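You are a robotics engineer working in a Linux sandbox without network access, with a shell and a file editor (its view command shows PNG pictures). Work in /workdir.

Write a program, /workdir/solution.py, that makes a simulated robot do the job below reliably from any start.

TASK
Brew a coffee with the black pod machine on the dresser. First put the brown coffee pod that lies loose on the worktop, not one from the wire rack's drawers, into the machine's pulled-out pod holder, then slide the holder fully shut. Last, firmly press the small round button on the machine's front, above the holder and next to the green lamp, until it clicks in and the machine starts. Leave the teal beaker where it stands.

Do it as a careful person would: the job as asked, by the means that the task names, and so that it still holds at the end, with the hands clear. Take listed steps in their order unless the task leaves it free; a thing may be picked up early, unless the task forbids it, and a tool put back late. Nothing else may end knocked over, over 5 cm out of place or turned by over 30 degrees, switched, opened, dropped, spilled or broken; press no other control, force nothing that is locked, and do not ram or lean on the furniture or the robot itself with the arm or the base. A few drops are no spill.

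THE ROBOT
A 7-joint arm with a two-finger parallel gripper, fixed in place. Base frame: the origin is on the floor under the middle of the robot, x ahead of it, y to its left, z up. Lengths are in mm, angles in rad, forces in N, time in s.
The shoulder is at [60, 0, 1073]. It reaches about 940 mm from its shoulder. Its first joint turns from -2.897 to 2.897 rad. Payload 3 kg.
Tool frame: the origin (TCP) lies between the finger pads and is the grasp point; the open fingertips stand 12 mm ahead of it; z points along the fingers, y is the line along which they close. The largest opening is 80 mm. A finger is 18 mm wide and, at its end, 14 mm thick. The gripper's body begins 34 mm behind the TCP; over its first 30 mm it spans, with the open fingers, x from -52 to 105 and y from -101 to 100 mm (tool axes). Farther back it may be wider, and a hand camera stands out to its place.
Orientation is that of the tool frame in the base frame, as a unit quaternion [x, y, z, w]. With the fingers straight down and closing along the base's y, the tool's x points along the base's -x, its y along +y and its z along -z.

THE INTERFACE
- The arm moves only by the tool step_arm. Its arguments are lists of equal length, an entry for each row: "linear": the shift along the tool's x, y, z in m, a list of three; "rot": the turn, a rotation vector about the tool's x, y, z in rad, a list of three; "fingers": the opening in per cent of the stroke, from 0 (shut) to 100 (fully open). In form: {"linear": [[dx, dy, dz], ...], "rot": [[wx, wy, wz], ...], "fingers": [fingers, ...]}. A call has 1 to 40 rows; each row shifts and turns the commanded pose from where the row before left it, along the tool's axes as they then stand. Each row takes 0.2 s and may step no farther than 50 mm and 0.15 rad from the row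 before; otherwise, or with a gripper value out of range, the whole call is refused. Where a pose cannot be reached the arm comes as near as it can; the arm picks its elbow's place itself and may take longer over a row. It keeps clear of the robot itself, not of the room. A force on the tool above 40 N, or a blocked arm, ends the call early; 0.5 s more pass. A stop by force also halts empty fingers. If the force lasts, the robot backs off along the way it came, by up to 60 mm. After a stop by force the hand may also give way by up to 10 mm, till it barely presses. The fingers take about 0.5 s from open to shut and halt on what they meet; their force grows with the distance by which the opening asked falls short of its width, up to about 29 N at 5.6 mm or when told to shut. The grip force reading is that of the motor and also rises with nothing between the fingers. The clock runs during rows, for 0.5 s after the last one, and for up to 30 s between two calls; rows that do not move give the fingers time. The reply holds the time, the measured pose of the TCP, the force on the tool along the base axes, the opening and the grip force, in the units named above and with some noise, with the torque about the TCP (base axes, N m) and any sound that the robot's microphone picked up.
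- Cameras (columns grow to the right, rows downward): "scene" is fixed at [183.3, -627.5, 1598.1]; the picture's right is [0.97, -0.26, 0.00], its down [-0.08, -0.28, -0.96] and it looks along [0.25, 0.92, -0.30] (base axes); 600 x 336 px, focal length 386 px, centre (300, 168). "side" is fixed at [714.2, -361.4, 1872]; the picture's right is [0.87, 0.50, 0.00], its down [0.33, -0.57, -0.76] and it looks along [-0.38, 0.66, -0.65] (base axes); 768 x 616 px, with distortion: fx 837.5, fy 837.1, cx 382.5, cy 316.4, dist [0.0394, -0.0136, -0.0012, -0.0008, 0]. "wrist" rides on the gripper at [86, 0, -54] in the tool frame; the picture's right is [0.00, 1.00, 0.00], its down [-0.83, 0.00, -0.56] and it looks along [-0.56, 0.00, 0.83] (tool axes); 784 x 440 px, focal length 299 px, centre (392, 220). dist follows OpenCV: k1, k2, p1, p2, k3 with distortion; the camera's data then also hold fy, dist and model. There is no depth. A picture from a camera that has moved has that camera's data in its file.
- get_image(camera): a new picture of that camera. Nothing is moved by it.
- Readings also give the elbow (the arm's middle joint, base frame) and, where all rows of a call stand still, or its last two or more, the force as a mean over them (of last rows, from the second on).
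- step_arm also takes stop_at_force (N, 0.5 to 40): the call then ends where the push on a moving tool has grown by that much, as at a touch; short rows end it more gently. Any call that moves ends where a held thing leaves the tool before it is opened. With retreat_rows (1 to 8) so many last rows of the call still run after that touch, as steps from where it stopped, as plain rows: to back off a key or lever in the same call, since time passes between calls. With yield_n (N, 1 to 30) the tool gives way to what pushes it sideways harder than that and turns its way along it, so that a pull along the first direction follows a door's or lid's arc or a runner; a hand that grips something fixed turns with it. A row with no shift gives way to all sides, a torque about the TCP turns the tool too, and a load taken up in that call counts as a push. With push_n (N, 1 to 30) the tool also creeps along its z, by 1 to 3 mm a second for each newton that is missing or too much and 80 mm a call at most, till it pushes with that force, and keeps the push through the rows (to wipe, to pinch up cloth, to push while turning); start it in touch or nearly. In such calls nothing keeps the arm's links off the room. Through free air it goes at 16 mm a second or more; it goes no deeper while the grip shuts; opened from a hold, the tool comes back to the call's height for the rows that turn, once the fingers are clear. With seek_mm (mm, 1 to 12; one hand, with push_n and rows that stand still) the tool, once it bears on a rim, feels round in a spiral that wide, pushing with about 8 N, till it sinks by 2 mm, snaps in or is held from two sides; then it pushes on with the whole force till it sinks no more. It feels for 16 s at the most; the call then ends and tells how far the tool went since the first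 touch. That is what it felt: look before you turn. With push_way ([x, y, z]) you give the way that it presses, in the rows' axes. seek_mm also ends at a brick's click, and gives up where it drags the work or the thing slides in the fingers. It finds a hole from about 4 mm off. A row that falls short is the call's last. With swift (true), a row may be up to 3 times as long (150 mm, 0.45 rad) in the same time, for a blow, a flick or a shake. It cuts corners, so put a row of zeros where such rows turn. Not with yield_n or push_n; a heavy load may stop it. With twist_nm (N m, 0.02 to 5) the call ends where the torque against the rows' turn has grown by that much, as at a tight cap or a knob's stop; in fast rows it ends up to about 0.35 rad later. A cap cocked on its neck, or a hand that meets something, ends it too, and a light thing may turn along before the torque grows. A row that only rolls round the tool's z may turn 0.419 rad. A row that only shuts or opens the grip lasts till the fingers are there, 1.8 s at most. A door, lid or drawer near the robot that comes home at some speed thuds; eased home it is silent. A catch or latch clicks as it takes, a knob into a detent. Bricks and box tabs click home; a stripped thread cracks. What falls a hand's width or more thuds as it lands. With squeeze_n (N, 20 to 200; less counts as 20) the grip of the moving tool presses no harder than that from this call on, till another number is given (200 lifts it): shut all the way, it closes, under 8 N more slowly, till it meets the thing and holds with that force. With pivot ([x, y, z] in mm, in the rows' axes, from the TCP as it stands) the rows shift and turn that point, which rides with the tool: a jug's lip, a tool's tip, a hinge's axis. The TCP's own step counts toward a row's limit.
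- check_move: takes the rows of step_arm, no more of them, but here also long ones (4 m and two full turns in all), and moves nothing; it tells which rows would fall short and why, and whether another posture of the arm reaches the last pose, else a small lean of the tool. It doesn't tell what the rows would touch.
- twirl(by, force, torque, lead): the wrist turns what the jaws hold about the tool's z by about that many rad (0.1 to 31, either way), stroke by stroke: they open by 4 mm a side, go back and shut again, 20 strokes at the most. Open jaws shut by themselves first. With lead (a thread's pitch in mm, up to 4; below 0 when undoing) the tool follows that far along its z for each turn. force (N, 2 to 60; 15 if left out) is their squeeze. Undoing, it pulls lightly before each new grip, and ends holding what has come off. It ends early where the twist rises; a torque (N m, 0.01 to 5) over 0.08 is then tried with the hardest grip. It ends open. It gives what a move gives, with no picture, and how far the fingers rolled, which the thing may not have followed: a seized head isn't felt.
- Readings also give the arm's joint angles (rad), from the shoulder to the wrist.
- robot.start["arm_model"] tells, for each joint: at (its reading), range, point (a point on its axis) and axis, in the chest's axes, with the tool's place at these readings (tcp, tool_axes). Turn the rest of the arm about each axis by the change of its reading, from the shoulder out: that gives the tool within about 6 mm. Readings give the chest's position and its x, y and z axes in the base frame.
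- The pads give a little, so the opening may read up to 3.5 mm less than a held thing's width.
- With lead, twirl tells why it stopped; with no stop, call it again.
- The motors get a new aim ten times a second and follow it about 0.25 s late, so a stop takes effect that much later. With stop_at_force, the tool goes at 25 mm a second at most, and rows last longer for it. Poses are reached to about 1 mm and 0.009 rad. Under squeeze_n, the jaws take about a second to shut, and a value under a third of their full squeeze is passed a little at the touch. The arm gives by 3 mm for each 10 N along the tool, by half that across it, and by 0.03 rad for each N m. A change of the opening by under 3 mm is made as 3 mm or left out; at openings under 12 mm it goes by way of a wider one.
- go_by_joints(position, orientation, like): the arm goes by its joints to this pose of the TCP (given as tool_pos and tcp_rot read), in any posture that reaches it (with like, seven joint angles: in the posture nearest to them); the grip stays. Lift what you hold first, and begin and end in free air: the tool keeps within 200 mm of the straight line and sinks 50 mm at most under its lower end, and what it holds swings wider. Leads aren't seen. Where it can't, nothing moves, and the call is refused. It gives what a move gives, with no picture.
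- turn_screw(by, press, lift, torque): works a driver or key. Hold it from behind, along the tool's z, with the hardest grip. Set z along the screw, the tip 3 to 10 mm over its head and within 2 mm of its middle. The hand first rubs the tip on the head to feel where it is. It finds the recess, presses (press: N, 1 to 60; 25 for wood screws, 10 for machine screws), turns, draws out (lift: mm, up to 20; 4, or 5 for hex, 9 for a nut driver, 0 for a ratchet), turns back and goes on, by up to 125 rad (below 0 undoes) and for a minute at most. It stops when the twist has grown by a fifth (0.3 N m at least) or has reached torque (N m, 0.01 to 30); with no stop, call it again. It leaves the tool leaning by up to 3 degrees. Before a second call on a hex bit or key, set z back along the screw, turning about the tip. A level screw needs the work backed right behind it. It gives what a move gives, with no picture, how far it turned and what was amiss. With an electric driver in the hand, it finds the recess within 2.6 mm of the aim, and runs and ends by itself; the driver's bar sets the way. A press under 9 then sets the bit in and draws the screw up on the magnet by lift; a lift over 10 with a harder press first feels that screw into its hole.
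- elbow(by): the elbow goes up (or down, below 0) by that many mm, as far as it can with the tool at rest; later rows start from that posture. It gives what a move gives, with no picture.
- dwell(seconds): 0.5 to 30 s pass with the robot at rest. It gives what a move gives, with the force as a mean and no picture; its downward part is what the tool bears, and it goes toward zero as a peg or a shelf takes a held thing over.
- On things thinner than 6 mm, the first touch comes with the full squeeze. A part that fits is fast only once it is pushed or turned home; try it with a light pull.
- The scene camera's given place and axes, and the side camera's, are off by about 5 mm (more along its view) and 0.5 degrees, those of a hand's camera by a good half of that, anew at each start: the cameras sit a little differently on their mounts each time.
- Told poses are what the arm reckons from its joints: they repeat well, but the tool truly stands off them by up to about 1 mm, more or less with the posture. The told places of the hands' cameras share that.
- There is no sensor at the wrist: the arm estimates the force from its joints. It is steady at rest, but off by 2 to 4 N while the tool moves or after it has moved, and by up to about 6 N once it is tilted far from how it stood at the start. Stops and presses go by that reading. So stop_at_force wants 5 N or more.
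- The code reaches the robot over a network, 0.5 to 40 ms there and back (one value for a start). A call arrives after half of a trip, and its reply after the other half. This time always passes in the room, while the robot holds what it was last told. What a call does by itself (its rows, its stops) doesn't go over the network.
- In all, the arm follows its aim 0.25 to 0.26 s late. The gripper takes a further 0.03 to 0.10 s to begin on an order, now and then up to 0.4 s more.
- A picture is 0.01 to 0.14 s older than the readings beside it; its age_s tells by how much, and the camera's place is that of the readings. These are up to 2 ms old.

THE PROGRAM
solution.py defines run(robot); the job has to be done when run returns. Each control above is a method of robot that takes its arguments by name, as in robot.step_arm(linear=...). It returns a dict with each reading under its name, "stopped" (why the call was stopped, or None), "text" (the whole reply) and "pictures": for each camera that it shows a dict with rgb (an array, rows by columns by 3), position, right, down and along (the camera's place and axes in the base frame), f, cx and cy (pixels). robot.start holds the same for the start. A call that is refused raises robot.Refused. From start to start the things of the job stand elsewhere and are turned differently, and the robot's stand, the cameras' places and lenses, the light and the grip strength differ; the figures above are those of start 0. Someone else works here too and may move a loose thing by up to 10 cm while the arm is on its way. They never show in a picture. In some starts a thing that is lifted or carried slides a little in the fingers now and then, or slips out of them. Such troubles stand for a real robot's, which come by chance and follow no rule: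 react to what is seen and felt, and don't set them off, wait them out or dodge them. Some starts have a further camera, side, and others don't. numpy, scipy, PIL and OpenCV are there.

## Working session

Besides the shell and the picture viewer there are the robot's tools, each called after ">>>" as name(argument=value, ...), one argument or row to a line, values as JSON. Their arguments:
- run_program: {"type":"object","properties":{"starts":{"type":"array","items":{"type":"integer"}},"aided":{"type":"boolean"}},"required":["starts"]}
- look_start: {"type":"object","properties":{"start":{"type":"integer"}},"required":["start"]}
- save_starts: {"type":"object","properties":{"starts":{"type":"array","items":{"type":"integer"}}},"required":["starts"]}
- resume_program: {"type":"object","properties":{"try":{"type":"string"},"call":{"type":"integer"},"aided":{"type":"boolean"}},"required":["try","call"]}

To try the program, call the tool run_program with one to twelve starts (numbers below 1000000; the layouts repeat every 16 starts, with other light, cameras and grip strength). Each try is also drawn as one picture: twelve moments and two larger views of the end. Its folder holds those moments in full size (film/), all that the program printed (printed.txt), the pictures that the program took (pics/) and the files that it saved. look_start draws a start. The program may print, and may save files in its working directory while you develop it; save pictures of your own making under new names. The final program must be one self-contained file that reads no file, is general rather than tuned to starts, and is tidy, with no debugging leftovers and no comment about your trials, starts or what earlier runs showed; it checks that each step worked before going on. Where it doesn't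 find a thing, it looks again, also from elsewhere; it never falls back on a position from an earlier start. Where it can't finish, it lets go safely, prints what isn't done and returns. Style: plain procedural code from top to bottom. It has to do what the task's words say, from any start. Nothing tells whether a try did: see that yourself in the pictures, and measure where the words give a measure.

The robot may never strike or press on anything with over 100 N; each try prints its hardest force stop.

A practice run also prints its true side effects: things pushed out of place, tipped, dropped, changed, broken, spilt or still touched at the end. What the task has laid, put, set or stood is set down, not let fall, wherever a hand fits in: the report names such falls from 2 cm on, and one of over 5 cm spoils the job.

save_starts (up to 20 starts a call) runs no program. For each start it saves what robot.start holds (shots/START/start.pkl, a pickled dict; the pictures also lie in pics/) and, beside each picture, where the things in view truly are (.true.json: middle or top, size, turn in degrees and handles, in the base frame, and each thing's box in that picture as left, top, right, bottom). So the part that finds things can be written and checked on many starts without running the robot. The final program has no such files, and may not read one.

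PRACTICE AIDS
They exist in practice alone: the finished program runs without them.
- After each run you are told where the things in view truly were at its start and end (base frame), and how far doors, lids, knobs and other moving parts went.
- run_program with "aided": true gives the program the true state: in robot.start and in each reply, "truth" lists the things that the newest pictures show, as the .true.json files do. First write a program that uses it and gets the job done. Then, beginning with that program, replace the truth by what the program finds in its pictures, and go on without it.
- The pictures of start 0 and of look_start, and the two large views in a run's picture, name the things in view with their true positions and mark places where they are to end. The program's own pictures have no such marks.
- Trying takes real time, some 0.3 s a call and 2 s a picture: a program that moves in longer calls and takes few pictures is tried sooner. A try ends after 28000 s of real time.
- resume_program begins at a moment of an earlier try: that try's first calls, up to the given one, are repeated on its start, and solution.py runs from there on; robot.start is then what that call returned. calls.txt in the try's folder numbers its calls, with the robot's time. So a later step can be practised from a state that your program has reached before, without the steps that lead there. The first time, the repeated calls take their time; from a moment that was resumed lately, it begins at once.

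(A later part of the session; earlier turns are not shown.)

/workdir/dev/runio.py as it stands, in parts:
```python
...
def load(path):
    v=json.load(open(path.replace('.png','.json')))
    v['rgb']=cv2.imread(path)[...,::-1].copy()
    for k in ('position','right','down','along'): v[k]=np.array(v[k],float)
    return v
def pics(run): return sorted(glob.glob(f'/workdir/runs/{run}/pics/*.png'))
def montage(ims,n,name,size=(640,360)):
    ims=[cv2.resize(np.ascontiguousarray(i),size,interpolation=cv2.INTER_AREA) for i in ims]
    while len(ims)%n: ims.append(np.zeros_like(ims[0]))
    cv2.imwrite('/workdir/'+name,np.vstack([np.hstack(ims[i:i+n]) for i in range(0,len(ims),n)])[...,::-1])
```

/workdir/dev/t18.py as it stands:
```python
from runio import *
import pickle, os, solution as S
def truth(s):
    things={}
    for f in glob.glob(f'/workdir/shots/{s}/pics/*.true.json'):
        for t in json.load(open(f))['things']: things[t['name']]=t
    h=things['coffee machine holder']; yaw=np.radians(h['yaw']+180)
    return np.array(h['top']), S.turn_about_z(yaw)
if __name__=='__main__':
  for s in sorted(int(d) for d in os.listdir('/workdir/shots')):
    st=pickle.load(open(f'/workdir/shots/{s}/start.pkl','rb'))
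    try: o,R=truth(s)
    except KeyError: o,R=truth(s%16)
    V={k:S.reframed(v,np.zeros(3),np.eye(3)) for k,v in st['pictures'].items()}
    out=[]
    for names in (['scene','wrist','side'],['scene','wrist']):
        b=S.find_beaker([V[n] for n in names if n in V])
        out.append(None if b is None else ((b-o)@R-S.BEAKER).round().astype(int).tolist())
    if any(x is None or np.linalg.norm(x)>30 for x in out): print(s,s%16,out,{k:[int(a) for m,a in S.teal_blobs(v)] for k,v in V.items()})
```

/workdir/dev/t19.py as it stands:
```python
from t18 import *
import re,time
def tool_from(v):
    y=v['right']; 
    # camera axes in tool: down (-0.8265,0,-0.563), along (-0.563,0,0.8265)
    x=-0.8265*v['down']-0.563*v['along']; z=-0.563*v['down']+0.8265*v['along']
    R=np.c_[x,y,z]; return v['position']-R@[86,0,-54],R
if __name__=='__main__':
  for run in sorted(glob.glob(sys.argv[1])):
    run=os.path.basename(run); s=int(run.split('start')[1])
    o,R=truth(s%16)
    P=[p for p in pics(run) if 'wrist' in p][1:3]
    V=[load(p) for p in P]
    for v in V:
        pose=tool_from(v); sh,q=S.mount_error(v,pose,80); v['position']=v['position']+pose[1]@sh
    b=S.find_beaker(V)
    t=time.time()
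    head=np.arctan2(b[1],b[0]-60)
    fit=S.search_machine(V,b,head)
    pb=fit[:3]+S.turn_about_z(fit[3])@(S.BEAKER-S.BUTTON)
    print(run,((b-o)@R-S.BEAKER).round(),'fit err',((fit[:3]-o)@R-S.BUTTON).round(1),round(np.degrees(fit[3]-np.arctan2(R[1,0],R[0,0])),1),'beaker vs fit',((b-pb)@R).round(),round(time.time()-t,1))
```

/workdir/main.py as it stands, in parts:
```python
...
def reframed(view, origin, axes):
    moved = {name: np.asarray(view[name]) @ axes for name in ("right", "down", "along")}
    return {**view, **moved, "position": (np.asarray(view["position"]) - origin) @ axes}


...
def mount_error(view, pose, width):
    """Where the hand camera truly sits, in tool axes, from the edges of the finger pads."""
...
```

>>> run_program(
  starts=[200,201,202,203,204,205,208,212],
  aided=true,
)

```text
start 200: the program ran to its end; ended at 293 s after 248 calls; force stops 0; side effects: coffee pod h7 was dropped, not set down; picture: runs/016_start200/film.png
truly, at the start (base frame, mm): coffee pod middle [142.0, 763.0, 925.0], turned 166.0 degrees; coffee machine holder top [499.0, 457.0, 1256.0], turned -135.0 degrees; pod holder middle [490.0, 448.0, 1268.0], slid to 85.0 (shut 0.0, open 85.0); coffee button middle [550.0, 465.0, 1344.0], slid to -0.0 (shut 0.0, open 3.0)
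truly, at the end (base frame, mm): coffee pod middle [555.0, 517.0, 1271.0], turned -101.0 degrees; coffee machine holder top [559.0, 517.0, 1256.0], turned -135.0 degrees; pod holder middle [551.0, 508.0, 1268.0], slid to 0.0 (shut 0.0, open 85.0); coffee button middle [550.0, 465.0, 1344.0], slid to -0.0 (shut 0.0, open 3.0); espresso beaker middle [559.0, 516.0, 1154.0], turned -135.0 degrees; pod coffee machine middle [636.0, 594.0, 1235.0], turned -45.0 degrees; mug middle [648.0, 662.0, 1536.0], turned -39.0 degrees; mug middle [743.0, 562.0, 1536.0], turned -48.0 degrees; coffee pod middle [537.0, 495.0, 1022.0], turned -135.0 degrees; coffee pod middle [587.0, 445.0, 1022.0], turned -135.0 degrees
truly, parts that move: pod holder slides from 0 (shut) to 85 (open) mm: 85 at the start, -0 to 85 on the way, 0 at the end; coffee button slides from 0 (shut) to 3 (open) mm: -0 at the start, -0 to 3 on the way, -0 at the end; upper pod drawer slides from 0 (shut) to 200 (open) mm: 0 at the start, 0 to 0 on the way, 0 at the end; battery drawer slides from 0 (shut) to 394 (open) mm: 0 at the start, 0 to 0 on the way, 0 at the end; clothes peg drawer slides from 0 (shut) to 205 (open) mm: 0 at the start, 0 to 0 on the way, 0 at the end; tea light drawer slides from 0 (shut) to 205 (open) mm: 0 at the start, 0 to 0 on the way, -0 at the end; lower pod drawer slides from 0 (shut) to 200 (open) mm: 0 at the start, 0 to 0 on the way, 0 at the end; right china cupboard door turns from 0 (shut) to 100 (open) degrees: 0 at the start, 0 to 0 on the way, 0 at the end
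DBG mount [-1.7  0.5  0. ] 0.82
DBG mount [ 0.  -0.3 -0.1] 0.82
DBG machine [ 550.46  462.66 1342.74    0.78    0.  ] [0.82 0.57]
DBG machine [ 38.45 -30.09  88.49   0.01   0.  ] [0.82 0.78]
DBG found [ -33.9  466.7 -331. ] [0. 0. 1.] 0.91
DBG grip [20. 25. 25.  0.] 0.0
DBG pod [ -34.6  468.3 -331. ] [0. 0. 1.] 0.97
DBG width 44.1
DROP 50 265 430 [(array([  57.,  308., -326.]), 75)]
DBG found [  57.6  304.5 -327.1] [0.1  0.96 0.26] 0.57
DBG grip [354.   0.  25.  90.] 19.6
DBG pod [  58.   304.5 -327.1] [0.19 0.95 0.26] 0.61
DBG width 30.1
DBG put 330 30.0
DBG down [ 0.5  0.  -1.2] 30.1
DBG found [  -1.3  319.4 -327.1] [-0.37  0.89  0.26] 0.5
DBG grip [293.  25. -48.   2.] 4.6
DBG pod [  -1.1  322.6 -327.1] [-0.46  0.85  0.26] 1.2
DBG width 44.1
DBG put 330 105.0
DBG down [-0.3  0.5  2.1] 44.1
DBG found [  -1.5  330.3 -331. ] [0. 0. 1.] 0.87
DBG grip [10. 25. 25.  0.] 0.1
DBG pod [  -2.2  331.8 -331. ] [0. 0. 1.] 0.99
DBG width 44.1
DROP 85 290 200 [(array([  57.,  288., -330.]), 0)]
DBG found [  57.   283.3 -331. ] [0. 0. 1.] 0.85
DBG grip [10. 25. 25.  0.] 0.0
DBG pod [  56.9  285.2 -331. ] [0. 0. 1.] 1.02
DBG width 44.4
DROP 50 330 200 [(array([  32.,  331., -330.]), 0)]
DBG found [  31.9  326.4 -331. ] [0. 0. 1.] 0.8
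DBG grip [10. 25. 25.  0.] 0.1
DBG pod [  32.2  327.9 -331. ] [0. 0. 1.] 0.97
DBG width 44.1
DROP 50 265 360 [(array([  48.,  279., -330.]), 0)]
DBG found [  55.   272.8 -327.1] [-0.93  0.26  0.26] 0.86
DBG grip [344.  25. -48.   2.] 3.6
DBG pod [  47.7  275.7 -331. ] [0. 0. 1.] 0.96
DBG grip [10. 25. 25.  0.] 0.0
DBG pod [  48.6  275.7 -331. ] [0. 0. 1.] 0.99
DBG width 44.4
DROP 50 330 200 [(array([  55.,  351., -330.]), 0)]
DBG found [  55.8  346.1 -331. ] [0. 0. 1.] 0.75
DBG grip [10. 25. 25.  0.] 0.1
DBG pod [  56.   347.6 -331. ] [0. 0. 1.] 0.97
DBG width 44.1
DBG held [  0.2   0.  -19.7] 5.0 0.67
DBG lowered [-4.7 -0.  48.4] 44.1
DBG seated [-3.  3.  0.] 0.81
DBG pushed [ 1.2  0.1 20.2] heard: click None [-9.3 -2.8  2.3]
DBG machine [ 40.9  -30.26  87.54   0.    84.4 ] [0.82 0.93]
DBG pressed [ 26.1 -30.1  90.9] heard: click None [-13.4  -1.8   3.5]
DBG lamp 255 83.0
The coffee is brewing.

start 201: the program ran to its end; ended at 605 s after 562 calls; force stops 0; side effects: none; picture: runs/016_start201/film.png
truly, at the start (base frame, mm): coffee pod middle [781.0, -238.0, 925.0], turned 70.0 degrees; coffee machine holder top [528.0, -499.0, 1256.0], turned 135.0 degrees; pod holder middle [519.0, -490.0, 1268.0], slid to 85.0 (shut 0.0, open 85.0); coffee button middle [536.0, -550.0, 1344.0], slid to -0.0 (shut 0.0, open 3.0)
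truly, at the end (base frame, mm): coffee pod middle [816.0, -217.0, 929.0], turned 128.0 degrees; coffee machine holder top [528.0, -499.0, 1256.0], turned 135.0 degrees; pod holder middle [519.0, -490.0, 1268.0], slid to 85.0 (shut 0.0, open 85.0); coffee button middle [536.0, -550.0, 1344.0], slid to -0.0 (shut 0.0, open 3.0); espresso beaker middle [587.0, -559.0, 1154.0], turned 135.0 degrees; pod coffee machine middle [665.0, -636.0, 1235.0], turned -135.0 degrees; mug middle [732.0, -648.0, 1536.0], turned -129.0 degrees; coffee pod middle [566.0, -537.0, 1022.0], turned 135.0 degrees; coffee pod middle [516.0, -587.0, 1022.0], turned 135.0 degrees
truly, parts that move: pod holder slides from 0 (shut) to 85 (open) mm: 85 at the start, 85 to 85 on the way, 85 at the end; coffee button slides from 0 (shut) to 3 (open) mm: -0 at the start, -0 to -0 on the way, -0 at the end; upper pod drawer slides from 0 (shut) to 200 (open) mm: 0 at the start, 0 to 0 on the way, 0 at the end; tea light drawer slides from 0 (shut) to 205 (open) mm: 0 at the start, 0 to 0 on the way, 0 at the end; battery drawer slides from 0 (shut) to 394 (open) mm: 0 at the start, 0 to 0 on the way, 0 at the end; clothes peg drawer slides from 0 (shut) to 205 (open) mm: 0 at the start, 0 to 0 on the way, 0 at the end; lower pod drawer slides from 0 (shut) to 200 (open) mm: 0 at the start, 0 to 0 on the way, 0 at the end; cork drawer slides from 0 (shut) to 205 (open) mm: 0 at the start, 0 to 0 on the way, 0 at the end
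.3] 44.2
DBG found [  13.6  391.9 -327.1] [0.91 0.31 0.26] 0.66
DBG grip [19. 12. 25. 62.] 7.4
DBG pod [  14.9  392.4 -327.1] [0.86 0.44 0.26] 0.8
DBG width 44.2
DBG put 400 30.0
DBG down [0.5 0.  0.4] 44.2
DBG found [   3.2  407.4 -327.1] [0.75 0.6  0.26] 0.68
DBG grip [39. 12. 25. 62.] 7.7
DBG pod [   4.4  407.6 -327.1] [0.69 0.67 0.26] 0.82
DBG width 44.7
DBG put 400 30.0
DBG down [ 0.8 -0.2  0.6] 44.7
DBG found [   5.9  405.9 -327.1] [0.84 0.48 0.26] 0.67
DBG grip [30. 12. 25. 62.] 7.6
DBG pod [   6.7  405.6 -327.1] [0.77 0.58 0.26] 0.81
DBG width 44.5
DBG put 400 30.0
DBG down [-0.2 -0.2 -0.6] 44.5
DBG found [  10.5  395.  -327.1] [0.91 0.33 0.26] 0.65
DBG grip [20. 12. 25. 62.] 7.4
DBG pod [  10.4  394.5 -327.1] [0.86 0.44 0.26] 0.81
DBG width 44.5
DBG put 400 30.0
DBG down [ 0.2 -0.1 -0.3] 44.5
DBG found [  10.4  400.5 -327.1] [0.87 0.42 0.26] 0.67
DBG grip [26. 12. 25. 62.] 7.5
DBG pod [  10.9  400.2 -327.1] [0.8  0.54 0.26] 0.82
DBG width 44.5
DBG put 400 30.0
DBG down [ 0.1  0.2 -0.4] 44.5
DBG found [  -0.4  411.9 -327.1] [0.71 0.66 0.26] 0.66
DBG grip [43. 12. 25. 62.] 7.8
DBG pod [  -0.1  411.8 -327.1] [0.67 0.69 0.26] 0.82
DBG width 44.5
DBG put 400 30.0
DBG down [ 0.7  0.3 -0.4] 44.5
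DBG found [   7.5  405.1 -327.1] [0.86 0.44 0.26] 0.66
DBG grip [27. 12. 25. 62.] 7.6
DBG pod [   8.3  404.4 -327.1] [0.81 0.52 0.26] 0.81
DBG width 44.5
DBG put 400 30.0
DBG down [ 0.2 -0.8 -0.2] 44.5
DBG found [   6.5  404.  -327.1] [0.85 0.46 0.26] 0.68
DBG grip [29. 12. 25. 62.] 7.6
DBG pod [   6.8  403.4 -327.1] [0.8  0.54 0.26] 0.81
DBG width 44.5
DBG put 400 30.0
DBG down [0.  0.4 0.4] 44.5
DBG found [  11.1  395.  -327.1] [0.93 0.26 0.26] 0.66
DBG grip [16. 12. 25. 62.] 7.4
DBG pod [  12.1  394.7 -327.1] [0.87 0.42 0.26] 0.82
DBG width 44.2
DBG put 400 30.0
DBG down [ 0.7  0.8 -0.2] 44.2
DBG found [   7.6  403.3 -327.1] [0.81 0.52 0.26] 0.68
DBG grip [33. 12. 25. 62.] 7.7
DBG pod [   8.5  403.6 -327.1] [0.75 0.6  0.26] 0.82
DBG width 44.5
DBG put 400 30.0
DBG down [-0.  -0.   1.2] 44.5
DBG found [  -3.3  414.3 -327.1] [0.72 0.64 0.26] 0.67
DBG grip [41. 12. 25. 62.] 7.8
DBG pod [  -2.2  414.5 -327.1] [0.67 0.69 0.26] 0.81
DBG width 44.5
DBG put 400 30.0
DBG down [-0.  -0.5 -0.3] 44.5
DBG found [  -2.5  414.1 -327.1] [0.71 0.66 0.26] 0.66
DBG grip [43. 12. 25. 62.] 7.8
DBG pod [  -1.6  414.5 -327.1] [0.67 0.69 0.26] 0.82
DBG width 44.5
DBG put 400 30.0
DBG down [-0.5 -0.6 -0.2] 44.5
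Not done: put the pod into the holder, shut the holder, start the machine

start 202: the program ran to its end; ended at 190 s after 179 calls; force stops 0; side effects: none; picture: runs/016_start202/film.png
truly, at the start (base frame, mm): coffee pod middle [739.0, 284.0, 925.0], turned 151.0 degrees; coffee machine holder top [726.0, -30.0, 1256.0], turned 180.0 degrees; pod holder middle [714.0, -30.0, 1268.0], slid to 85.0 (shut 0.0, open 85.0); coffee button middle [767.0, -60.0, 1344.0], slid to -0.0 (shut 0.0, open 3.0)
truly, at the end (base frame, mm): coffee pod middle [839.0, 177.0, 925.0], turned 133.0 degrees; coffee machine holder top [726.0, -30.0, 1256.0], turned 180.0 degrees; pod holder middle [714.0, -30.0, 1268.0], slid to 85.0 (shut 0.0, open 85.0); coffee button middle [767.0, -60.0, 1344.0], slid to -0.0 (shut 0.0, open 3.0); espresso beaker middle [810.0, -30.0, 1154.0], turned 180.0 degrees; pod coffee machine middle [920.0, -30.0, 1235.0], turned -90.0 degrees; mug middle [976.0, 10.0, 1536.0], turned -84.0 degrees; mug middle [973.0, -128.0, 1536.0], turned -93.0 degrees; coffee pod middle [780.0, -30.0, 1022.0], turned -180.0 degrees; coffee pod middle [780.0, -100.0, 1022.0], turned -180.0 degrees
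truly, parts that move: pod holder slides from 0 (shut) to 85 (open) mm: 85 at the start, 85 to 85 on the way, 85 at the end; coffee button slides from 0 (shut) to 3 (open) mm: -0 at the start, -0 to -0 on the way, -0 at the end; tea light drawer slides from 0 (shut) to 205 (open) mm: 0 at the start, 0 to 0 on the way, 0 at the end; battery drawer slides from 0 (shut) to 394 (open) mm: 0 at the start, 0 to 0 on the way, 0 at the end; clothes peg drawer slides from 0 (shut) to 205 (open) mm: 0 at the start, 0 to 0 on the way, 0 at the end
DBG mount [-2.4  0.6 -0.6] 0.8
DBG mount [ 0.3  0.5 -0.1] 0.83
DBG machine [ 766.35  -59.72 1343.68   -0.01    0.  ] [0.82 0.61]
DBG machine [ 39.38 -29.67  87.95   0.01   0.14] [0.81 0.71]
DBG found [  12.2  315.  -331. ] [0. 0. 1.] 0.95
DBG grip [10. 25. 25.  0.] 0.0
DBG pod [  11.3  313.9 -331. ] [0. 0. 1.] 1.01
DBG width 44.2
DROP 50 265 120 [(array([ -18.,  306., -331.]), 180)]
DBG found [ -16.6  307.2 -331. ] [ 0.  0. -1.] 0.73
DBG grip [ 10.  25. -48. 107.] 10.5
DBG pod [ -17.9  306.3 -331. ] [ 0.  0. -1.] 0.82
DBG width 40.8
DBG put 330 105.0
DBG down [-0.1 -0.6  0.1] 40.8
DBG found [  -8.   342.3 -327.1] [ 0.24 -0.94  0.26] 0.72
DBG grip [104.  25. -48.   2.] 4.7
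DBG pod [  -6.9  340.3 -327.1] [ 0.07 -0.96  0.26] 1.08
DBG width 44.2
DBG put 330 105.0
DBG down [-0.1 -0.2  0.1] 44.2
DBG found [   2.2  332.9 -331. ] [0. 0. 1.] 0.96
DBG grip [10. 25. 25.  0.] 0.0
DBG pod [   0.8  332.2 -331. ] [0. 0. 1.] 1.01
DBG width 44.2
DROP 50 265 360 [(array([ 111.,  207., -331.]), 180)]
DBG found [ 112.2  207.  -331. ] [ 0.  0. -1.] 0.79
DBG found [ 112.7  206.5 -331. ] [ 0.  0. -1.] 0.77
DBG found [ 112.7  206.6 -331. ] [ 0.  0. -1.] 0.77
DBG found [ 112.2  206.8 -331. ] [ 0.  0. -1.] 0.78
DBG found [ 112.4  207.  -331. ] [ 0.  0. -1.] 0.79
DBG found [ 112.4  206.5 -331. ] [ 0.  0. -1.] 0.77
DBG found [ 112.7  206.7 -331. ] [ 0.  0. -1.] 0.77
DBG found [ 112.7  206.7 -331. ] [ 0.  0. -1.] 0.78
DBG found [ 112.9  206.4 -331. ] [ 0.  0. -1.] 0.76
DBG found [ 112.7  206.8 -331. ] [ 0.  0. -1.] 0.77
DBG found [ 112.5  206.6 -331. ] [ 0.  0. -1.] 0.76
DBG found [ 112.2  207.  -331. ] [ 0.  0. -1.] 0.77
DBG found [ 112.7  206.7 -331. ] [ 0.  0. -1.] 0.78
DBG found [ 112.5  206.7 -331. ] [ 0.  0. -1.] 0.77
DBG found [ 112.   206.9 -331. ] [ 0.  0. -1.] 0.79
DBG found [ 112.2  206.7 -331. ] [ 0.  0. -1.] 0.77
Not done: put the pod into the holder, shut the holder, start the machine

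start 203: the program ran to its end; ended at 106 s after 120 calls; force stops 0; side effects: none; picture: runs/016_start203/film.png
truly, at the start (base frame, mm): coffee pod middle [158.0, 506.0, 925.0], turned -166.0 degrees; coffee machine holder top [570.0, 245.0, 1256.0], turned -135.0 degrees; pod holder middle [561.0, 236.0, 1268.0], slid to 85.0 (shut 0.0, open 85.0); coffee button middle [620.0, 253.0, 1344.0], slid to -0.0 (shut 0.0, open 3.0)
truly, at the end (base frame, mm): coffee pod middle [481.0, 517.0, 925.0], turned 83.0 degrees; coffee machine holder top [570.0, 245.0, 1256.0], turned -135.0 degrees; pod holder middle [561.0, 236.0, 1268.0], slid to 85.0 (shut 0.0, open 85.0); coffee button middle [620.0, 253.0, 1344.0], slid to -0.0 (shut 0.0, open 3.0); espresso beaker middle [629.0, 304.0, 1154.0], turned -135.0 degrees; pod coffee machine middle [707.0, 382.0, 1235.0], turned -45.0 degrees; mug middle [718.0, 450.0, 1536.0], turned -39.0 degrees; mug middle [814.0, 350.0, 1536.0], turned -48.0 degrees; coffee pod middle [608.0, 283.0, 1022.0], turned -135.0 degrees; coffee pod middle [658.0, 233.0, 1022.0], turned -135.0 degrees
truly, parts that move: pod holder slides from 0 (shut) to 85 (open) mm: 85 at the start, 85 to 85 on the way, 85 at the end; coffee button slides from 0 (shut) to 3 (open) mm: -0 at the start, -0 to -0 on the way, -0 at the end; upper pod drawer slides from 0 (shut) to 200 (open) mm: 0 at the start, 0 to 0 on the way, 0 at the end; battery drawer slides from 0 (shut) to 394 (open) mm: 0 at the start, 0 to 0 on the way, 0 at the end; clothes peg drawer slides from 0 (shut) to 205 (open) mm: 0 at the start, 0 to 0 on the way, 0 at the end; tea light drawer slides from 0 (shut) to 205 (open) mm: 0 at the start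, 0 to 0 on the way, 0 at the end; lower pod drawer slides from 0 (shut) to 200 (open) mm: 0 at the start, 0 to 0 on the way, 0 at the end; teaspoon drawer slides from 0 (shut) to 394 (open) mm: 0 at the start, 0 to 0 on the way, 0 at the end
DBG mount [ 1.5  2.9 -0.9] 0.74
DBG mount [ 0.2 -0.1 -0.1] 0.76
DBG machine [ 621.54  250.55 1343.85    0.77    0.  ] [0.76 0.53]
DBG machine [ 39.15 -28.72  87.79   0.    -0.47] [0.77 0.74]
DBG found [-110.  472. -331.] [0. 0. 1.] 0.93
DBG grip [20. 25. 25.  0.] 0.1
DBG pod [-112.8  475.2 -331. ] [0. 0. 1.] 0.99
DBG width 44.6
DROP 50 265 430 [(array([ 126.,  257., -331.]), 180)]
DBG found [ 118.6  249.  -327.1] [0.96 0.07 0.26] 0.73
DBG found [ 118.9  249.5 -327.1] [0.96 0.1  0.26] 0.72
DBG found [ 118.2  249.5 -327.1] [0.97 0.02 0.26] 0.71
DBG found [ 118.3  249.4 -327.1] [0.97 0.03 0.26] 0.72
DBG found [ 119.   249.2 -327.1] [0.96 0.07 0.26] 0.71
DBG found [ 118.2  249.4 -327.1] [0.97 0.02 0.26] 0.71
DBG found [ 118.6  249.3 -327.1] [0.97 0.02 0.26] 0.69
DBG found [ 118.5  249.6 -327.1] [0.96 0.05 0.26] 0.72
DBG found [ 118.5  249.6 -327.1] [0.97 0.03 0.26] 0.72
DBG found [ 118.6  249.5 -327.1] [0.97 0.03 0.26] 0.72
DBG found [ 118.4  249.  -327.1] [0.96 0.1  0.26] 0.72
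DBG found [ 118.9  249.1 -327.1] [0.96 0.07 0.26] 0.71
DBG found [ 118.5  250.1 -327.1] [0.96 0.07 0.26] 0.72
DBG found [ 118.6  249.9 -327.1] [0.97 0.02 0.26] 0.71
DBG found [ 118.7  249.1 -327.1] [0.96 0.05 0.26] 0.72
DBG found [ 118.6  249.2 -327.1] [0.96 0.05 0.26] 0.71
DBG found [ 118.4  249.3 -327.1] [0.96 0.05 0.26] 0.71
DBG found [ 118.4  249.2 -327.1] [0.97 0.03 0.26] 0.71
DBG found [ 118.4  249.3 -327.1] [0.96 0.05 0.26] 0.72
Not done: put the pod into the holder, shut the holder, start the machine

start 204: the program ran to its end; ended at 379 s after 339 calls; force stops 0; side effects: coffee pod h7 was dropped, not set down; picture: runs/016_start204/film.png
truly, at the start (base frame, mm): coffee pod middle [109.0, 791.0, 925.0], turned -18.0 degrees; coffee machine holder top [499.0, 528.0, 1256.0], turned -135.0 degrees; pod holder middle [490.0, 519.0, 1268.0], slid to 85.0 (shut 0.0, open 85.0); coffee button middle [550.0, 536.0, 1344.0], slid to -0.0 (shut 0.0, open 3.0)
truly, at the end (base frame, mm): coffee pod middle [557.0, 585.0, 1271.0], turned -116.0 degrees; coffee machine holder top [559.0, 588.0, 1256.0], turned -135.0 degrees; pod holder middle [550.0, 579.0, 1268.0], slid to 0.0 (shut 0.0, open 85.0); coffee button middle [550.0, 536.0, 1344.0], slid to -0.0 (shut 0.0, open 3.0); espresso beaker middle [559.0, 587.0, 1154.0], turned -135.0 degrees; pod coffee machine middle [636.0, 665.0, 1235.0], turned -45.0 degrees; mug middle [647.0, 733.0, 1536.0], turned -39.0 degrees; mug middle [743.0, 633.0, 1536.0], turned -48.0 degrees; coffee pod middle [537.0, 566.0, 1022.0], turned -135.0 degrees; coffee pod middle [587.0, 516.0, 1022.0], turned -135.0 degrees
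truly, parts that move: pod holder slides from 0 (shut) to 85 (open) mm: 85 at the start, -0 to 85 on the way, 0 at the end; coffee button slides from 0 (shut) to 3 (open) mm: -0 at the start, -0 to 3 on the way, -0 at the end; upper pod drawer slides from 0 (shut) to 200 (open) mm: 0 at the start, 0 to 0 on the way, 0 at the end; battery drawer slides from 0 (shut) to 394 (open) mm: 0 at the start, 0 to 0 on the way, 0 at the end; clothes peg drawer slides from 0 (shut) to 205 (open) mm: 0 at the start, 0 to 0 on the way, 0 at the end; tea light drawer slides from 0 (shut) to 205 (open) mm: 0 at the start, 0 to 0 on the way, 0 at the end; lower pod drawer slides from 0 (shut) to 200 (open) mm: 0 at the start, 0 to 0 on the way, 0 at the end; right china cupboard door turns from 0 (shut) to 100 (open) degrees: 0 at the start, 0 to 0 on the way, 0 at the end
]
DBG found [ -87.2  459.9 -331. ] [0. 0. 1.] 1.02
DBG grip [20. 25. 25.  0.] 0.0
DBG pod [ -87.7  462.5 -331. ] [0. 0. 1.] 0.94
DBG width 44.2
DROP 50 330 200 [(array([ -41.,  340., -331.]), 180)]
DBG found [ -40.8  338.3 -331. ] [ 0.  0. -1.] 0.77
DBG grip [ 20.  25. -48. 107.] 10.5
DBG pod [ -41.   340.3 -331. ] [ 0.  0. -1.] 0.8
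DBG width 40.9
DBG put 330 135.0
DBG down [-0.4 -0.2  0.2] 40.9
DBG found [ -18.5  330.6 -327.1] [ 0.62 -0.74  0.26] 0.59
DBG grip [130.  12. -48.  15.] 6.1
DBG pod [ -17.9  333.6 -327.1] [ 0.58 -0.77  0.26] 0.97
DBG width 44.4
DBG put 330 135.0
DBG down [-0.4  0.3 -0.3] 44.4
DBG found [  -2.1  332.4 -331. ] [0. 0. 1.] 1.01
DBG grip [10. 25. 25.  0.] 0.1
DBG pod [  -3.2  333.8 -331. ] [0. 0. 1.] 0.96
DBG width 44.4
DROP 50 330 200 [(array([  23.,  332., -331.]), 0)]
DBG found [  24.   330.4 -331. ] [0. 0. 1.] 0.99
DBG grip [10. 25. 25.  0.] 0.1
DBG pod [  23.4  332.  -331. ] [0. 0. 1.] 0.96
DBG width 44.2
DROP 85 290 200 [(array([  71.,  312., -331.]), 0)]
DBG found [  71.5  310.1 -331. ] [0. 0. 1.] 0.94
DBG grip [10. 25. 25.  0.] 0.1
DBG pod [  69.7  311.3 -331. ] [0. 0. 1.] 0.96
DBG width 44.4
DROP 50 265 280 [(array([  12.,  280., -327.]), 75)]
DBG found [  12.2  278.3 -327.1] [-0.9   0.35  0.26] 0.95
DBG grip [339.  25. -48.   2.] 3.7
DBG pod [  10.8  280.9 -327.1] [-0.91  0.33  0.26] 1.21
DBG width 44.4
DBG put 330 135.0
DBG down [0.4 0.2 1.1] 44.4
DBG found [   0.7  329.3 -331. ] [0. 0. 1.] 0.96
DBG grip [10. 25. 25.  0.] 0.1
DBG pod [   0.1  330.7 -331. ] [0. 0. 1.] 0.97
DBG width 44.2
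DROP 50 265 200 [(array([  -3.,  204., -331.]), 180)]
DBG found [  -3.2  202.4 -331. ] [ 0.  0. -1.] 0.76
DBG grip [-30.  25. -48. 107.] 11.2
DBG pod [  -4.1  205.3 -331. ] [ 0.  0. -1.] 0.76
DBG width 40.9
DBG put 330 135.0
DBG down [ 0.4 -0.4  1.3] 40.9
DBG found [  -8.7  337.4 -327.1] [ 0.72 -0.64  0.26] 0.6
DBG grip [139.   0. -48.  27.] 7.0
DBG pod [  -8.3  339.4 -327.1] [ 0.66 -0.71  0.26] 0.83
DBG width 44.4
DBG put 330 120.0
DBG down [ 0.1 -0.  -0.1] 44.4
DBG found [  -4.9  346.9 -331. ] [0. 0. 1.] 0.94
DBG grip [20. 25. 25.  0.] 0.1
DBG pod [  -5.2  349.1 -331. ] [0. 0. 1.] 0.96
DBG width 44.4
DBG held [ -1.1   0.  -17.5] 3.6 0.72
DBG lowered [-2.9 -0.5 48.4] 44.4
DBG seated [-3.56  0.    0.  ] 0.78
DBG pushed [ 1.4  0.5 19.1] heard: click None [-3.6 -1.7  1.4]
DBG machine [ 40.69 -30.1   87.81   0.    83.22] [0.83 0.94]
DBG pressed [ 26.2 -30.3  90.3] heard: click None [-16.7  -0.5   2. ]
DBG lamp 254 87.0
The coffee is brewing.

start 205: the program ran to its end; ended at 347 s after 310 calls; force stops 0; side effects: coffee pod h7 was dropped, not set down; picture: runs/016_start205/film.png
truly, at the start (base frame, mm): coffee pod middle [765.0, 288.0, 925.0], turned -28.0 degrees; coffee machine holder top [528.0, -75.0, 1256.0], turned 135.0 degrees; pod holder middle [519.0, -66.0, 1268.0], slid to 85.0 (shut 0.0, open 85.0); coffee button middle [536.0, -126.0, 1344.0], slid to -0.0 (shut 0.0, open 3.0)
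truly, at the end (base frame, mm): coffee pod middle [837.0, 133.0, 929.0], turned 102.0 degrees; coffee machine holder top [528.0, -75.0, 1256.0], turned 135.0 degrees; pod holder middle [519.0, -66.0, 1268.0], slid to 85.0 (shut 0.0, open 85.0); coffee button middle [536.0, -126.0, 1344.0], slid to -0.0 (shut 0.0, open 3.0); espresso beaker middle [587.0, -134.0, 1154.0], turned 135.0 degrees; pod coffee machine middle [665.0, -212.0, 1235.0], turned -135.0 degrees; mug middle [633.0, -319.0, 1536.0], turned -138.0 degrees; coffee pod middle [566.0, -113.0, 1022.0], turned 135.0 degrees; coffee pod middle [516.0, -163.0, 1022.0], turned 135.0 degrees
truly, parts that move: pod holder slides from 0 (shut) to 85 (open) mm: 85 at the start, 85 to 85 on the way, 85 at the end; coffee button slides from 0 (shut) to 3 (open) mm: -0 at the start, -0 to -0 on the way, -0 at the end; upper pod drawer slides from 0 (shut) to 200 (open) mm: 0 at the start, 0 to 0 on the way, 0 at the end; battery drawer slides from 0 (shut) to 394 (open) mm: 0 at the start, 0 to 0 on the way, 0 at the end; tea light drawer slides from 0 (shut) to 205 (open) mm: 0 at the start, 0 to 0 on the way, -0 at the end; clothes peg drawer slides from 0 (shut) to 205 (open) mm: 0 at the start, 0 to 0 on the way, 0 at the end; lower pod drawer slides from 0 (shut) to 200 (open) mm: 0 at the start, 0 to 0 on the way, 0 at the end
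ol changed by as much as was asked; the commanded pose now lies on the row's line, as far along as the tool got
DBG found [  72.4  362.7 -327.1] [0.74 0.62 0.26] 0.67
DBG grip [32. 25. 25. 75.] 13.2
DBG pod [  71.5  364.9 -327.1] [0.71 0.66 0.26] 0.89
DBG take stopped [-0.2 -0.4 32.6] stopped in row 3: the force on the tool changed by as much as was asked; the commanded pose now lies on the row's line, as far along as the tool got
DBG found [  72.6  362.7 -327.1] [0.72 0.64 0.26] 0.67
DBG found [  72.1  362.7 -327.1] [0.75 0.6  0.26] 0.68
DBG grip [31. 25. 25. 75.] 12.7
DBG pod [  71.6  365.2 -327.1] [0.71 0.66 0.26] 0.89
DBG take stopped [-0.4 -0.4 30.4] stopped in row 4: the force on the tool changed by as much as was asked; the commanded pose now lies on the row's line, as far along as the tool got
DBG found [  72.6  362.6 -327.1] [0.74 0.62 0.26] 0.67
DBG grip [32. 25. 25. 75.] 13.2
DBG pod [  71.4  364.9 -327.1] [0.71 0.66 0.26] 0.89
DBG take stopped [-0.4  0.  32.5] stopped in row 3: the force on the tool changed by as much as was asked; the commanded pose now lies on the row's line, as far along as the tool got
DBG found [  72.3  362.7 -327.1] [0.75 0.6  0.26] 0.67
DBG grip [31. 25. 25. 75.] 12.8
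DBG pod [  71.7  365.2 -327.1] [0.71 0.66 0.26] 0.9
DBG take stopped [ 0.1 -0.3 30.2] stopped in row 3: the force on the tool changed by as much as was asked; the commanded pose now lies on the row's line, as far along as the tool got
DBG found [  71.7  362.6 -327.1] [0.74 0.62 0.26] 0.67
DBG grip [32. 25. 25. 75.] 13.1
DBG pod [  71.4  365.  -327.1] [0.71 0.66 0.26] 0.89
DBG take stopped [-0.1 -0.9 32.1] stopped in row 3: the force on the tool changed by as much as was asked; the commanded pose now lies on the row's line, as far along as the tool got
DBG found [  72.5  362.4 -327.1] [0.74 0.62 0.26] 0.67
DBG grip [32. 25. 25. 75.] 13.2
DBG pod [  71.2  364.9 -327.1] [0.72 0.64 0.26] 0.9
DBG take stopped [-0.8 -0.5 31.7] stopped in row 3: the force on the tool changed by as much as was asked; the commanded pose now lies on the row's line, as far along as the tool got
DBG found [  71.5  362.3 -327.1] [0.77 0.58 0.26] 0.67
DBG grip [29. 25. 25. 75.] 12.2
DBG pod [  71.7  365.1 -327.1] [0.71 0.66 0.26] 0.89
DBG take stopped [ 0.4 -0.6 28.1] stopped in row 4: the force on the tool changed by as much as was asked; the commanded pose now lies on the row's line, as far along as the tool got
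Not done: put the pod into the holder, shut the holder, start the machine

start 208: the program ran to its end; ended at 778 s after 1315 calls; force stops 0; side effects: none; picture: runs/016_start208/film.png
truly, at the start (base frame, mm): coffee pod middle [401.0, 282.0, 925.0], turned 118.0 degrees; coffee machine holder top [570.0, 103.0, 1256.0], turned -135.0 degrees; pod holder middle [561.0, 95.0, 1268.0], slid to 85.0 (shut 0.0, open 85.0); coffee button middle [620.0, 111.0, 1344.0], slid to -0.0 (shut 0.0, open 3.0); right china cupboard door middle [378.0, 528.0, 1627.0], turned to 0.0 degrees (shut 0.0, open 100.0); mug middle [718.0, 308.0, 1536.0], turned -39.0 degrees
truly, at the end (base frame, mm): coffee pod middle [349.0, 347.0, 929.0], turned -83.0 degrees; coffee machine holder top [570.0, 103.0, 1256.0], turned -135.0 degrees; pod holder middle [561.0, 95.0, 1268.0], slid to 85.0 (shut 0.0, open 85.0); coffee button middle [620.0, 111.0, 1344.0], slid to -0.0 (shut 0.0, open 3.0); espresso beaker middle [629.0, 163.0, 1154.0], turned -135.0 degrees; pod coffee machine middle [707.0, 241.0, 1235.0], turned -45.0 degrees; mug middle [718.0, 308.0, 1536.0], turned -39.0 degrees; mug middle [814.0, 209.0, 1536.0], turned -48.0 degrees; coffee pod middle [608.0, 142.0, 1022.0], turned -135.0 degrees; coffee pod middle [658.0, 92.0, 1022.0], turned -135.0 degrees
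truly, parts that move: pod holder slides from 0 (shut) to 85 (open) mm: 85 at the start, 85 to 85 on the way, 85 at the end; coffee button slides from 0 (shut) to 3 (open) mm: -0 at the start, -0 to -0 on the way, -0 at the end; right china cupboard door turns from 0 (shut) to 100 (open) degrees: 0 at the start, 0 to 0 on the way, 0 at the end; upper pod drawer slides from 0 (shut) to 200 (open) mm: 0 at the start, 0 to 0 on the way, 0 at the end; tea light drawer slides from 0 (shut) to 205 (open) mm: 0 at the start, 0 to 0 on the way, 0 at the end; lower pod drawer slides from 0 (shut) to 200 (open) mm: 0 at the start, 0 to 0 on the way, 0 at the end; battery drawer slides from 0 (shut) to 394 (open) mm: 0 at the start, 0 to 0 on the way, 0 at the end; clothes peg drawer slides from 0 (shut) to 205 (open) mm: 0 at the start, 0 to 0 on the way, 0 at the end
22.  -327.1] [ 0.95 -0.19  0.26] 0.63
DBG grip [-11.   0.  25.  50.] 6.7
DBG pod [  -7.8  321.8 -327.1] [ 0.96 -0.12  0.26] 0.7
DBG width 44.4
DBG put 330 0.0
DBG down [ 0.4 -0.1  0.4] 44.4
DBG found [  16.8  329.9 -327.1] [ 0.96 -0.05  0.26] 0.63
DBG grip [-3.  0. 25. 50.] 6.6
DBG pod [  14.8  329.4 -327.1] [0.96 0.07 0.26] 0.73
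DBG width 44.4
DBG put 330 0.0
DBG down [ 1.   0.3 -0.7] 44.0
DBG found [  18.5  327.1 -327.1] [ 0.96 -0.07  0.26] 0.64
DBG grip [-4.  0. 25. 50.] 6.6
DBG pod [  17.1  326.3 -327.1] [0.96 0.05 0.26] 0.72
DBG width 44.0
DBG put 330 0.0
DBG down [-0.7 -0.  -0.2] 44.0
DBG found [  13.4  342.  -327.1] [0.94 0.22 0.26] 0.66
DBG grip [13.  0. 25. 50.] 6.7
DBG pod [  12.6  341.5 -327.1] [0.92 0.31 0.26] 0.72
DBG width 44.0
DBG put 330 0.0
DBG down [-0.6  0.7 -0.5] 44.0
DBG found [  17.1  332.5 -327.1] [ 0.97 -0.02  0.26] 0.64
DBG grip [-1.  0. 25. 50.] 6.6
DBG pod [  15.5  331.8 -327.1] [0.96 0.07 0.26] 0.72
DBG width 44.0
DBG put 330 0.0
DBG down [-0.4 -0.5 -0.2] 44.0
DBG found [  17.1  325.8 -327.1] [ 0.96 -0.05  0.26] 0.65
DBG grip [-3.  0. 25. 50.] 6.6
DBG pod [  15.7  325.1 -327.1] [0.96 0.05 0.26] 0.73
DBG width 44.4
DBG put 330 0.0
DBG down [ 0.8  0.2 -0.2] 44.4
DBG found [  18.7  332.1 -327.1] [0.97 0.02 0.26] 0.65
DBG grip [ 1.  0. 25. 50.] 6.5
DBG pod [  16.5  331.1 -327.1] [0.96 0.1  0.26] 0.72
DBG width 44.4
DBG put 330 0.0
DBG down [-0.2 -0.9  0. ] 44.4
DBG found [  18.   331.9 -327.1] [ 0.97 -0.02  0.26] 0.64
DBG grip [-1.  0. 25. 50.] 6.6
DBG pod [  16.6  331.5 -327.1] [0.96 0.1  0.26] 0.73
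DBG width 44.4
DBG put 330 0.0
DBG down [0.2 0.3 0.7] 44.0
DBG found [  20.2  324.9 -327.1] [ 0.96 -0.07  0.26] 0.64
DBG grip [-4.  0. 25. 50.] 6.6
DBG pod [  18.   323.6 -327.1] [0.96 0.05 0.26] 0.73
DBG width 44.0
DBG put 330 0.0
DBG down [ 0.6 -0.   0.1] 44.0
DBG found [  16.1  335.3 -327.1] [0.96 0.07 0.26] 0.64
DBG grip [ 4.  0. 25. 50.] 6.5
DBG pod [  15.   334.4 -327.1] [0.95 0.19 0.26] 0.72
DBG width 44.0
DBG put 330 0.0
DBG down [-0.  -0.1  0.1] 44.0
DBG found [  16.8  332.7 -327.1] [0.96 0.05 0.26] 0.65
DBG grip [ 3.  0. 25. 50.] 6.5
DBG pod [  14.9  332.6 -327.1] [0.96 0.14 0.26] 0.72
DBG width 44.0
DBG put 330 0.0
DBG down [-0.1 -0.5  0. ] 44.0
DBG found [  18.3  314.5 -327.1] [ 0.95 -0.19  0.26] 0.63
DBG grip [-11.   0.  25.  50.] 6.7
DBG pod [  16.7  313.9 -327.1] [ 0.96 -0.12  0.26] 0.72
DBG width 44.4
DBG put 330 0.0
DBG down [-0.5 -0.3  0.2] 44.4
Not done: put the pod into the holder, shut the holder, start the machine

start 212: the program ran to its end; ended at 416 s after 336 calls; force stops 0; side effects: none; picture: runs/016_start212/film.png
truly, at the start (base frame, mm): coffee pod middle [419.0, 368.0, 925.0], turned 162.0 degrees; coffee machine holder top [711.0, 174.0, 1256.0], turned -135.0 degrees; pod holder middle [702.0, 165.0, 1268.0], slid to 85.0 (shut 0.0, open 85.0); coffee button middle [762.0, 182.0, 1344.0], slid to -0.0 (shut 0.0, open 3.0)
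truly, at the end (base frame, mm): coffee pod middle [576.0, 456.0, 925.0], turned 24.0 degrees; coffee machine holder top [711.0, 174.0, 1256.0], turned -135.0 degrees; pod holder middle [702.0, 165.0, 1268.0], slid to 85.0 (shut 0.0, open 85.0); coffee button middle [762.0, 182.0, 1344.0], slid to -0.0 (shut 0.0, open 3.0); espresso beaker middle [771.0, 233.0, 1154.0], turned -135.0 degrees; pod coffee machine middle [848.0, 311.0, 1235.0], turned -45.0 degrees; mug middle [860.0, 379.0, 1536.0], turned -39.0 degrees; mug middle [955.0, 279.0, 1536.0], turned -48.0 degrees; coffee pod middle [749.0, 212.0, 1022.0], turned -135.0 degrees; coffee pod middle [799.0, 163.0, 1022.0], turned -135.0 degrees
truly, parts that move: pod holder slides from 0 (shut) to 85 (open) mm: 85 at the start, 85 to 85 on the way, 85 at the end; coffee button slides from 0 (shut) to 3 (open) mm: -0 at the start, -0 to -0 on the way, -0 at the end; upper pod drawer slides from 0 (shut) to 200 (open) mm: 0 at the start, 0 to 0 on the way, 0 at the end; tea light drawer slides from 0 (shut) to 205 (open) mm: 0 at the start, 0 to 0 on the way, 0 at the end; battery drawer slides from 0 (shut) to 394 (open) mm: 0 at the start, 0 to 0 on the way, 0 at the end; clothes peg drawer slides from 0 (shut) to 205 (open) mm: 0 at the start, 0 to 0 on the way, 0 at the end; lower pod drawer slides from 0 (shut) to 200 (open) mm: 0 at the start, 0 to 0 on the way, 0 at the end; right china cupboard door turns from 0 (shut) to 100 (open) degrees: 0 at the start, 0 to 0 on the way, 0 at the end
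 grip [ 0. 25. 25.  0.] 2.4
DBG pod [ 102.7  294.8 -331. ] [0. 0. 1.] 0.93
DBG take stopped [-0.5  0.2 10.3] stopped in row 8: the force on the tool changed by as much as was asked; the commanded pose now lies on the row's line, as far along as the tool got
DBG found [ 103.2  292.9 -331. ] [0. 0. 1.] 0.9
DBG grip [ 0. 25. 25.  0.] 2.2
DBG pod [ 103.1  294.4 -331. ] [0. 0. 1.] 0.93
DBG take stopped [ 0.2  0.2 10.4] stopped in row 8: the force on the tool changed by as much as was asked; the commanded pose now lies on the row's line, as far along as the tool got
DBG found [ 103.8  293.2 -331. ] [0. 0. 1.] 0.89
DBG grip [ 0. 25. 25.  0.] 2.3
DBG pod [ 103.3  294.6 -331. ] [0. 0. 1.] 0.94
DBG take stopped [-0.1  0.5 10.4] stopped in row 8: the force on the tool changed by as much as was asked; the commanded pose now lies on the row's line, as far along as the tool got
DBG found [ 102.8  292.8 -331. ] [0. 0. 1.] 0.92
DBG grip [ 0. 25. 25.  0.] 2.1
DBG pod [ 102.9  294.7 -331. ] [0. 0. 1.] 0.93
DBG take stopped [ 0.1  0.1 10.9] stopped in row 7: the force on the tool changed by as much as was asked; the commanded pose now lies on the row's line, as far along as the tool got
DBG found [ 103.3  293.  -331. ] [0. 0. 1.] 0.9
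DBG grip [ 0. 25. 25.  0.] 2.2
DBG pod [ 103.   294.4 -331. ] [0. 0. 1.] 0.93
DBG take stopped [-0.1 -0.5 10.7] stopped in row 7: the force on the tool changed by as much as was asked; the commanded pose now lies on the row's line, as far along as the tool got
DBG found [ 102.8  292.7 -331. ] [0. 0. 1.] 0.89
DBG grip [ 0. 25. 25.  0.] 2.1
DBG pod [ 102.7  294.7 -331. ] [0. 0. 1.] 0.93
DBG take stopped [ 0.6  0.7 10.4] stopped in row 7: the force on the tool changed by as much as was asked; the commanded pose now lies on the row's line, as far along as the tool got
DBG found [ 102.8  292.6 -331. ] [0. 0. 1.] 0.92
DBG grip [ 0. 25. 25.  0.] 2.2
DBG pod [ 102.8  294.6 -331. ] [0. 0. 1.] 0.93
DBG take stopped [ 0.4 -0.9 10.6] stopped in row 8: the force on the tool changed by as much as was asked; the commanded pose now lies on the row's line, as far along as the tool got
DBG found [ 102.4  292.9 -331. ] [0. 0. 1.] 0.92
DBG grip [ 0. 25. 25.  0.] 2.1
DBG pod [ 102.7  294.8 -331. ] [0. 0. 1.] 0.92
DBG take stopped [ 0.3 -0.6 10.4] stopped in row 8: the force on the tool changed by as much as was asked; the commanded pose now lies on the row's line, as far along as the tool got
Not done: put the pod into the holder, shut the holder, start the machine
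```

```bash
cd /workdir && grep -h DROP runs/016_*/printed.txt | sed 's/\[(array(//' | sort -k4 -n; ls runs/016_start212/pics | head -40 | tr '\n' ' '
```

```text
DROP 50 265 120 [  -2.,  346., -330.]), 180)]
DROP 50 265 120 [ -18.,  306., -331.]), 180)]
DROP 85 290 120 [ 102.,  295., -330.]), 0)]
DROP 50 265 200 [  -3.,  204., -331.]), 180)]
DROP 50 330 200 [  23.,  332., -331.]), 0)]
DROP 50 330 200 [  32.,  331., -330.]), 0)]
DROP 50 330 200 [  55.,  351., -330.]), 0)]
DROP 50 330 200 [  76.,  399., -330.]), 0)]
DROP 50 330 200 [  95.,  471., -330.]), 180)]
DROP 50 330 200 [ -41.,  340., -331.]), 180)]
DROP 85 290 200 [  57.,  288., -330.]), 0)]
DROP 85 290 200 [  71.,  312., -331.]), 0)]
DROP 50 265 280 [  12.,  280., -327.]), 75)]
DROP 50 265 280 [  53.,  266., -330.]), 0)]
DROP 50 265 280 [ -12.,  189., -330.]), 180)]
DROP 50 265 280 [-125.,  237., -331.]), 175)]
DROP 50 265 360 [  48.,  279., -330.]), 0)]
DROP 50 265 360 [ 111.,  207., -331.]), 180)]
DROP 85 290 360 [  73.,  366., -326.]), 75)]
DROP 50 265 430 [  57.,  308., -326.]), 75)]
DROP 50 265 430 [ 126.,  257., -331.]), 180)]
000_scene.json 000_scene.png 000_side.json 000_side.png 000_wrist.json 000_wrist.png 004_wrist.json 004_wrist.png 006_wrist.json 006_wrist.png 009_wrist.json 009_wrist.png 014_wrist.json 014_wrist.png 017_wrist.json 017_wrist.png 022_wrist.json 022_wrist.png 026_wrist.json 026_wrist.png 030_wrist.json 030_wrist.png 045_scene.json 045_scene.png 046_side.json 046_side.png 050_wrist.json 050_wrist.png 056_wrist.json 056_wrist.png 060_wrist.json 060_wrist.png 080_wrist.json 080_wrist.png 084_wrist.json 084_wrist.png 088_wrist.json 088_wrist.png 107_wrist.json 107_wrist.png 
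```

```bash
cd /workdir/dev && cat > t21.py <<'EOF'
from t19 import *
def mview(run,name):
    s=int(run.split('start')[1]); o,R=truth(s%16)
    P=[p for p in pics(run) if 'wrist' in p]
    v=load(P[1]); pose=tool_from(v); sh,q=S.mount_error(v,pose,80)
    v=load(f'/workdir/runs/{run}/pics/{name}.png')
    if 'wrist' in name: v['position']=v['position']+tool_from(v)[1]@sh
    return S.reframed(v,o,R)
if __name__=='__main__':
    ims=[]
    for run,n in (('016_start212','022_wrist'),('016_start212','026_wrist'),('016_start212','056_wrist'),('016_start212','060_wrist')):
        v=mview(run,n); print(n,v['position'].round())
        ims.append(v['rgb'][::-1,::-1])
    montage(ims,2,'c1.png',(784,440))
EOF
python3 t21.py
```

```text
022_wrist [-253.  140.  113.]
026_wrist [-170.  343. -205.]
056_wrist [-100.  345. -213.]
060_wrist [-101.  345. -273.]
```

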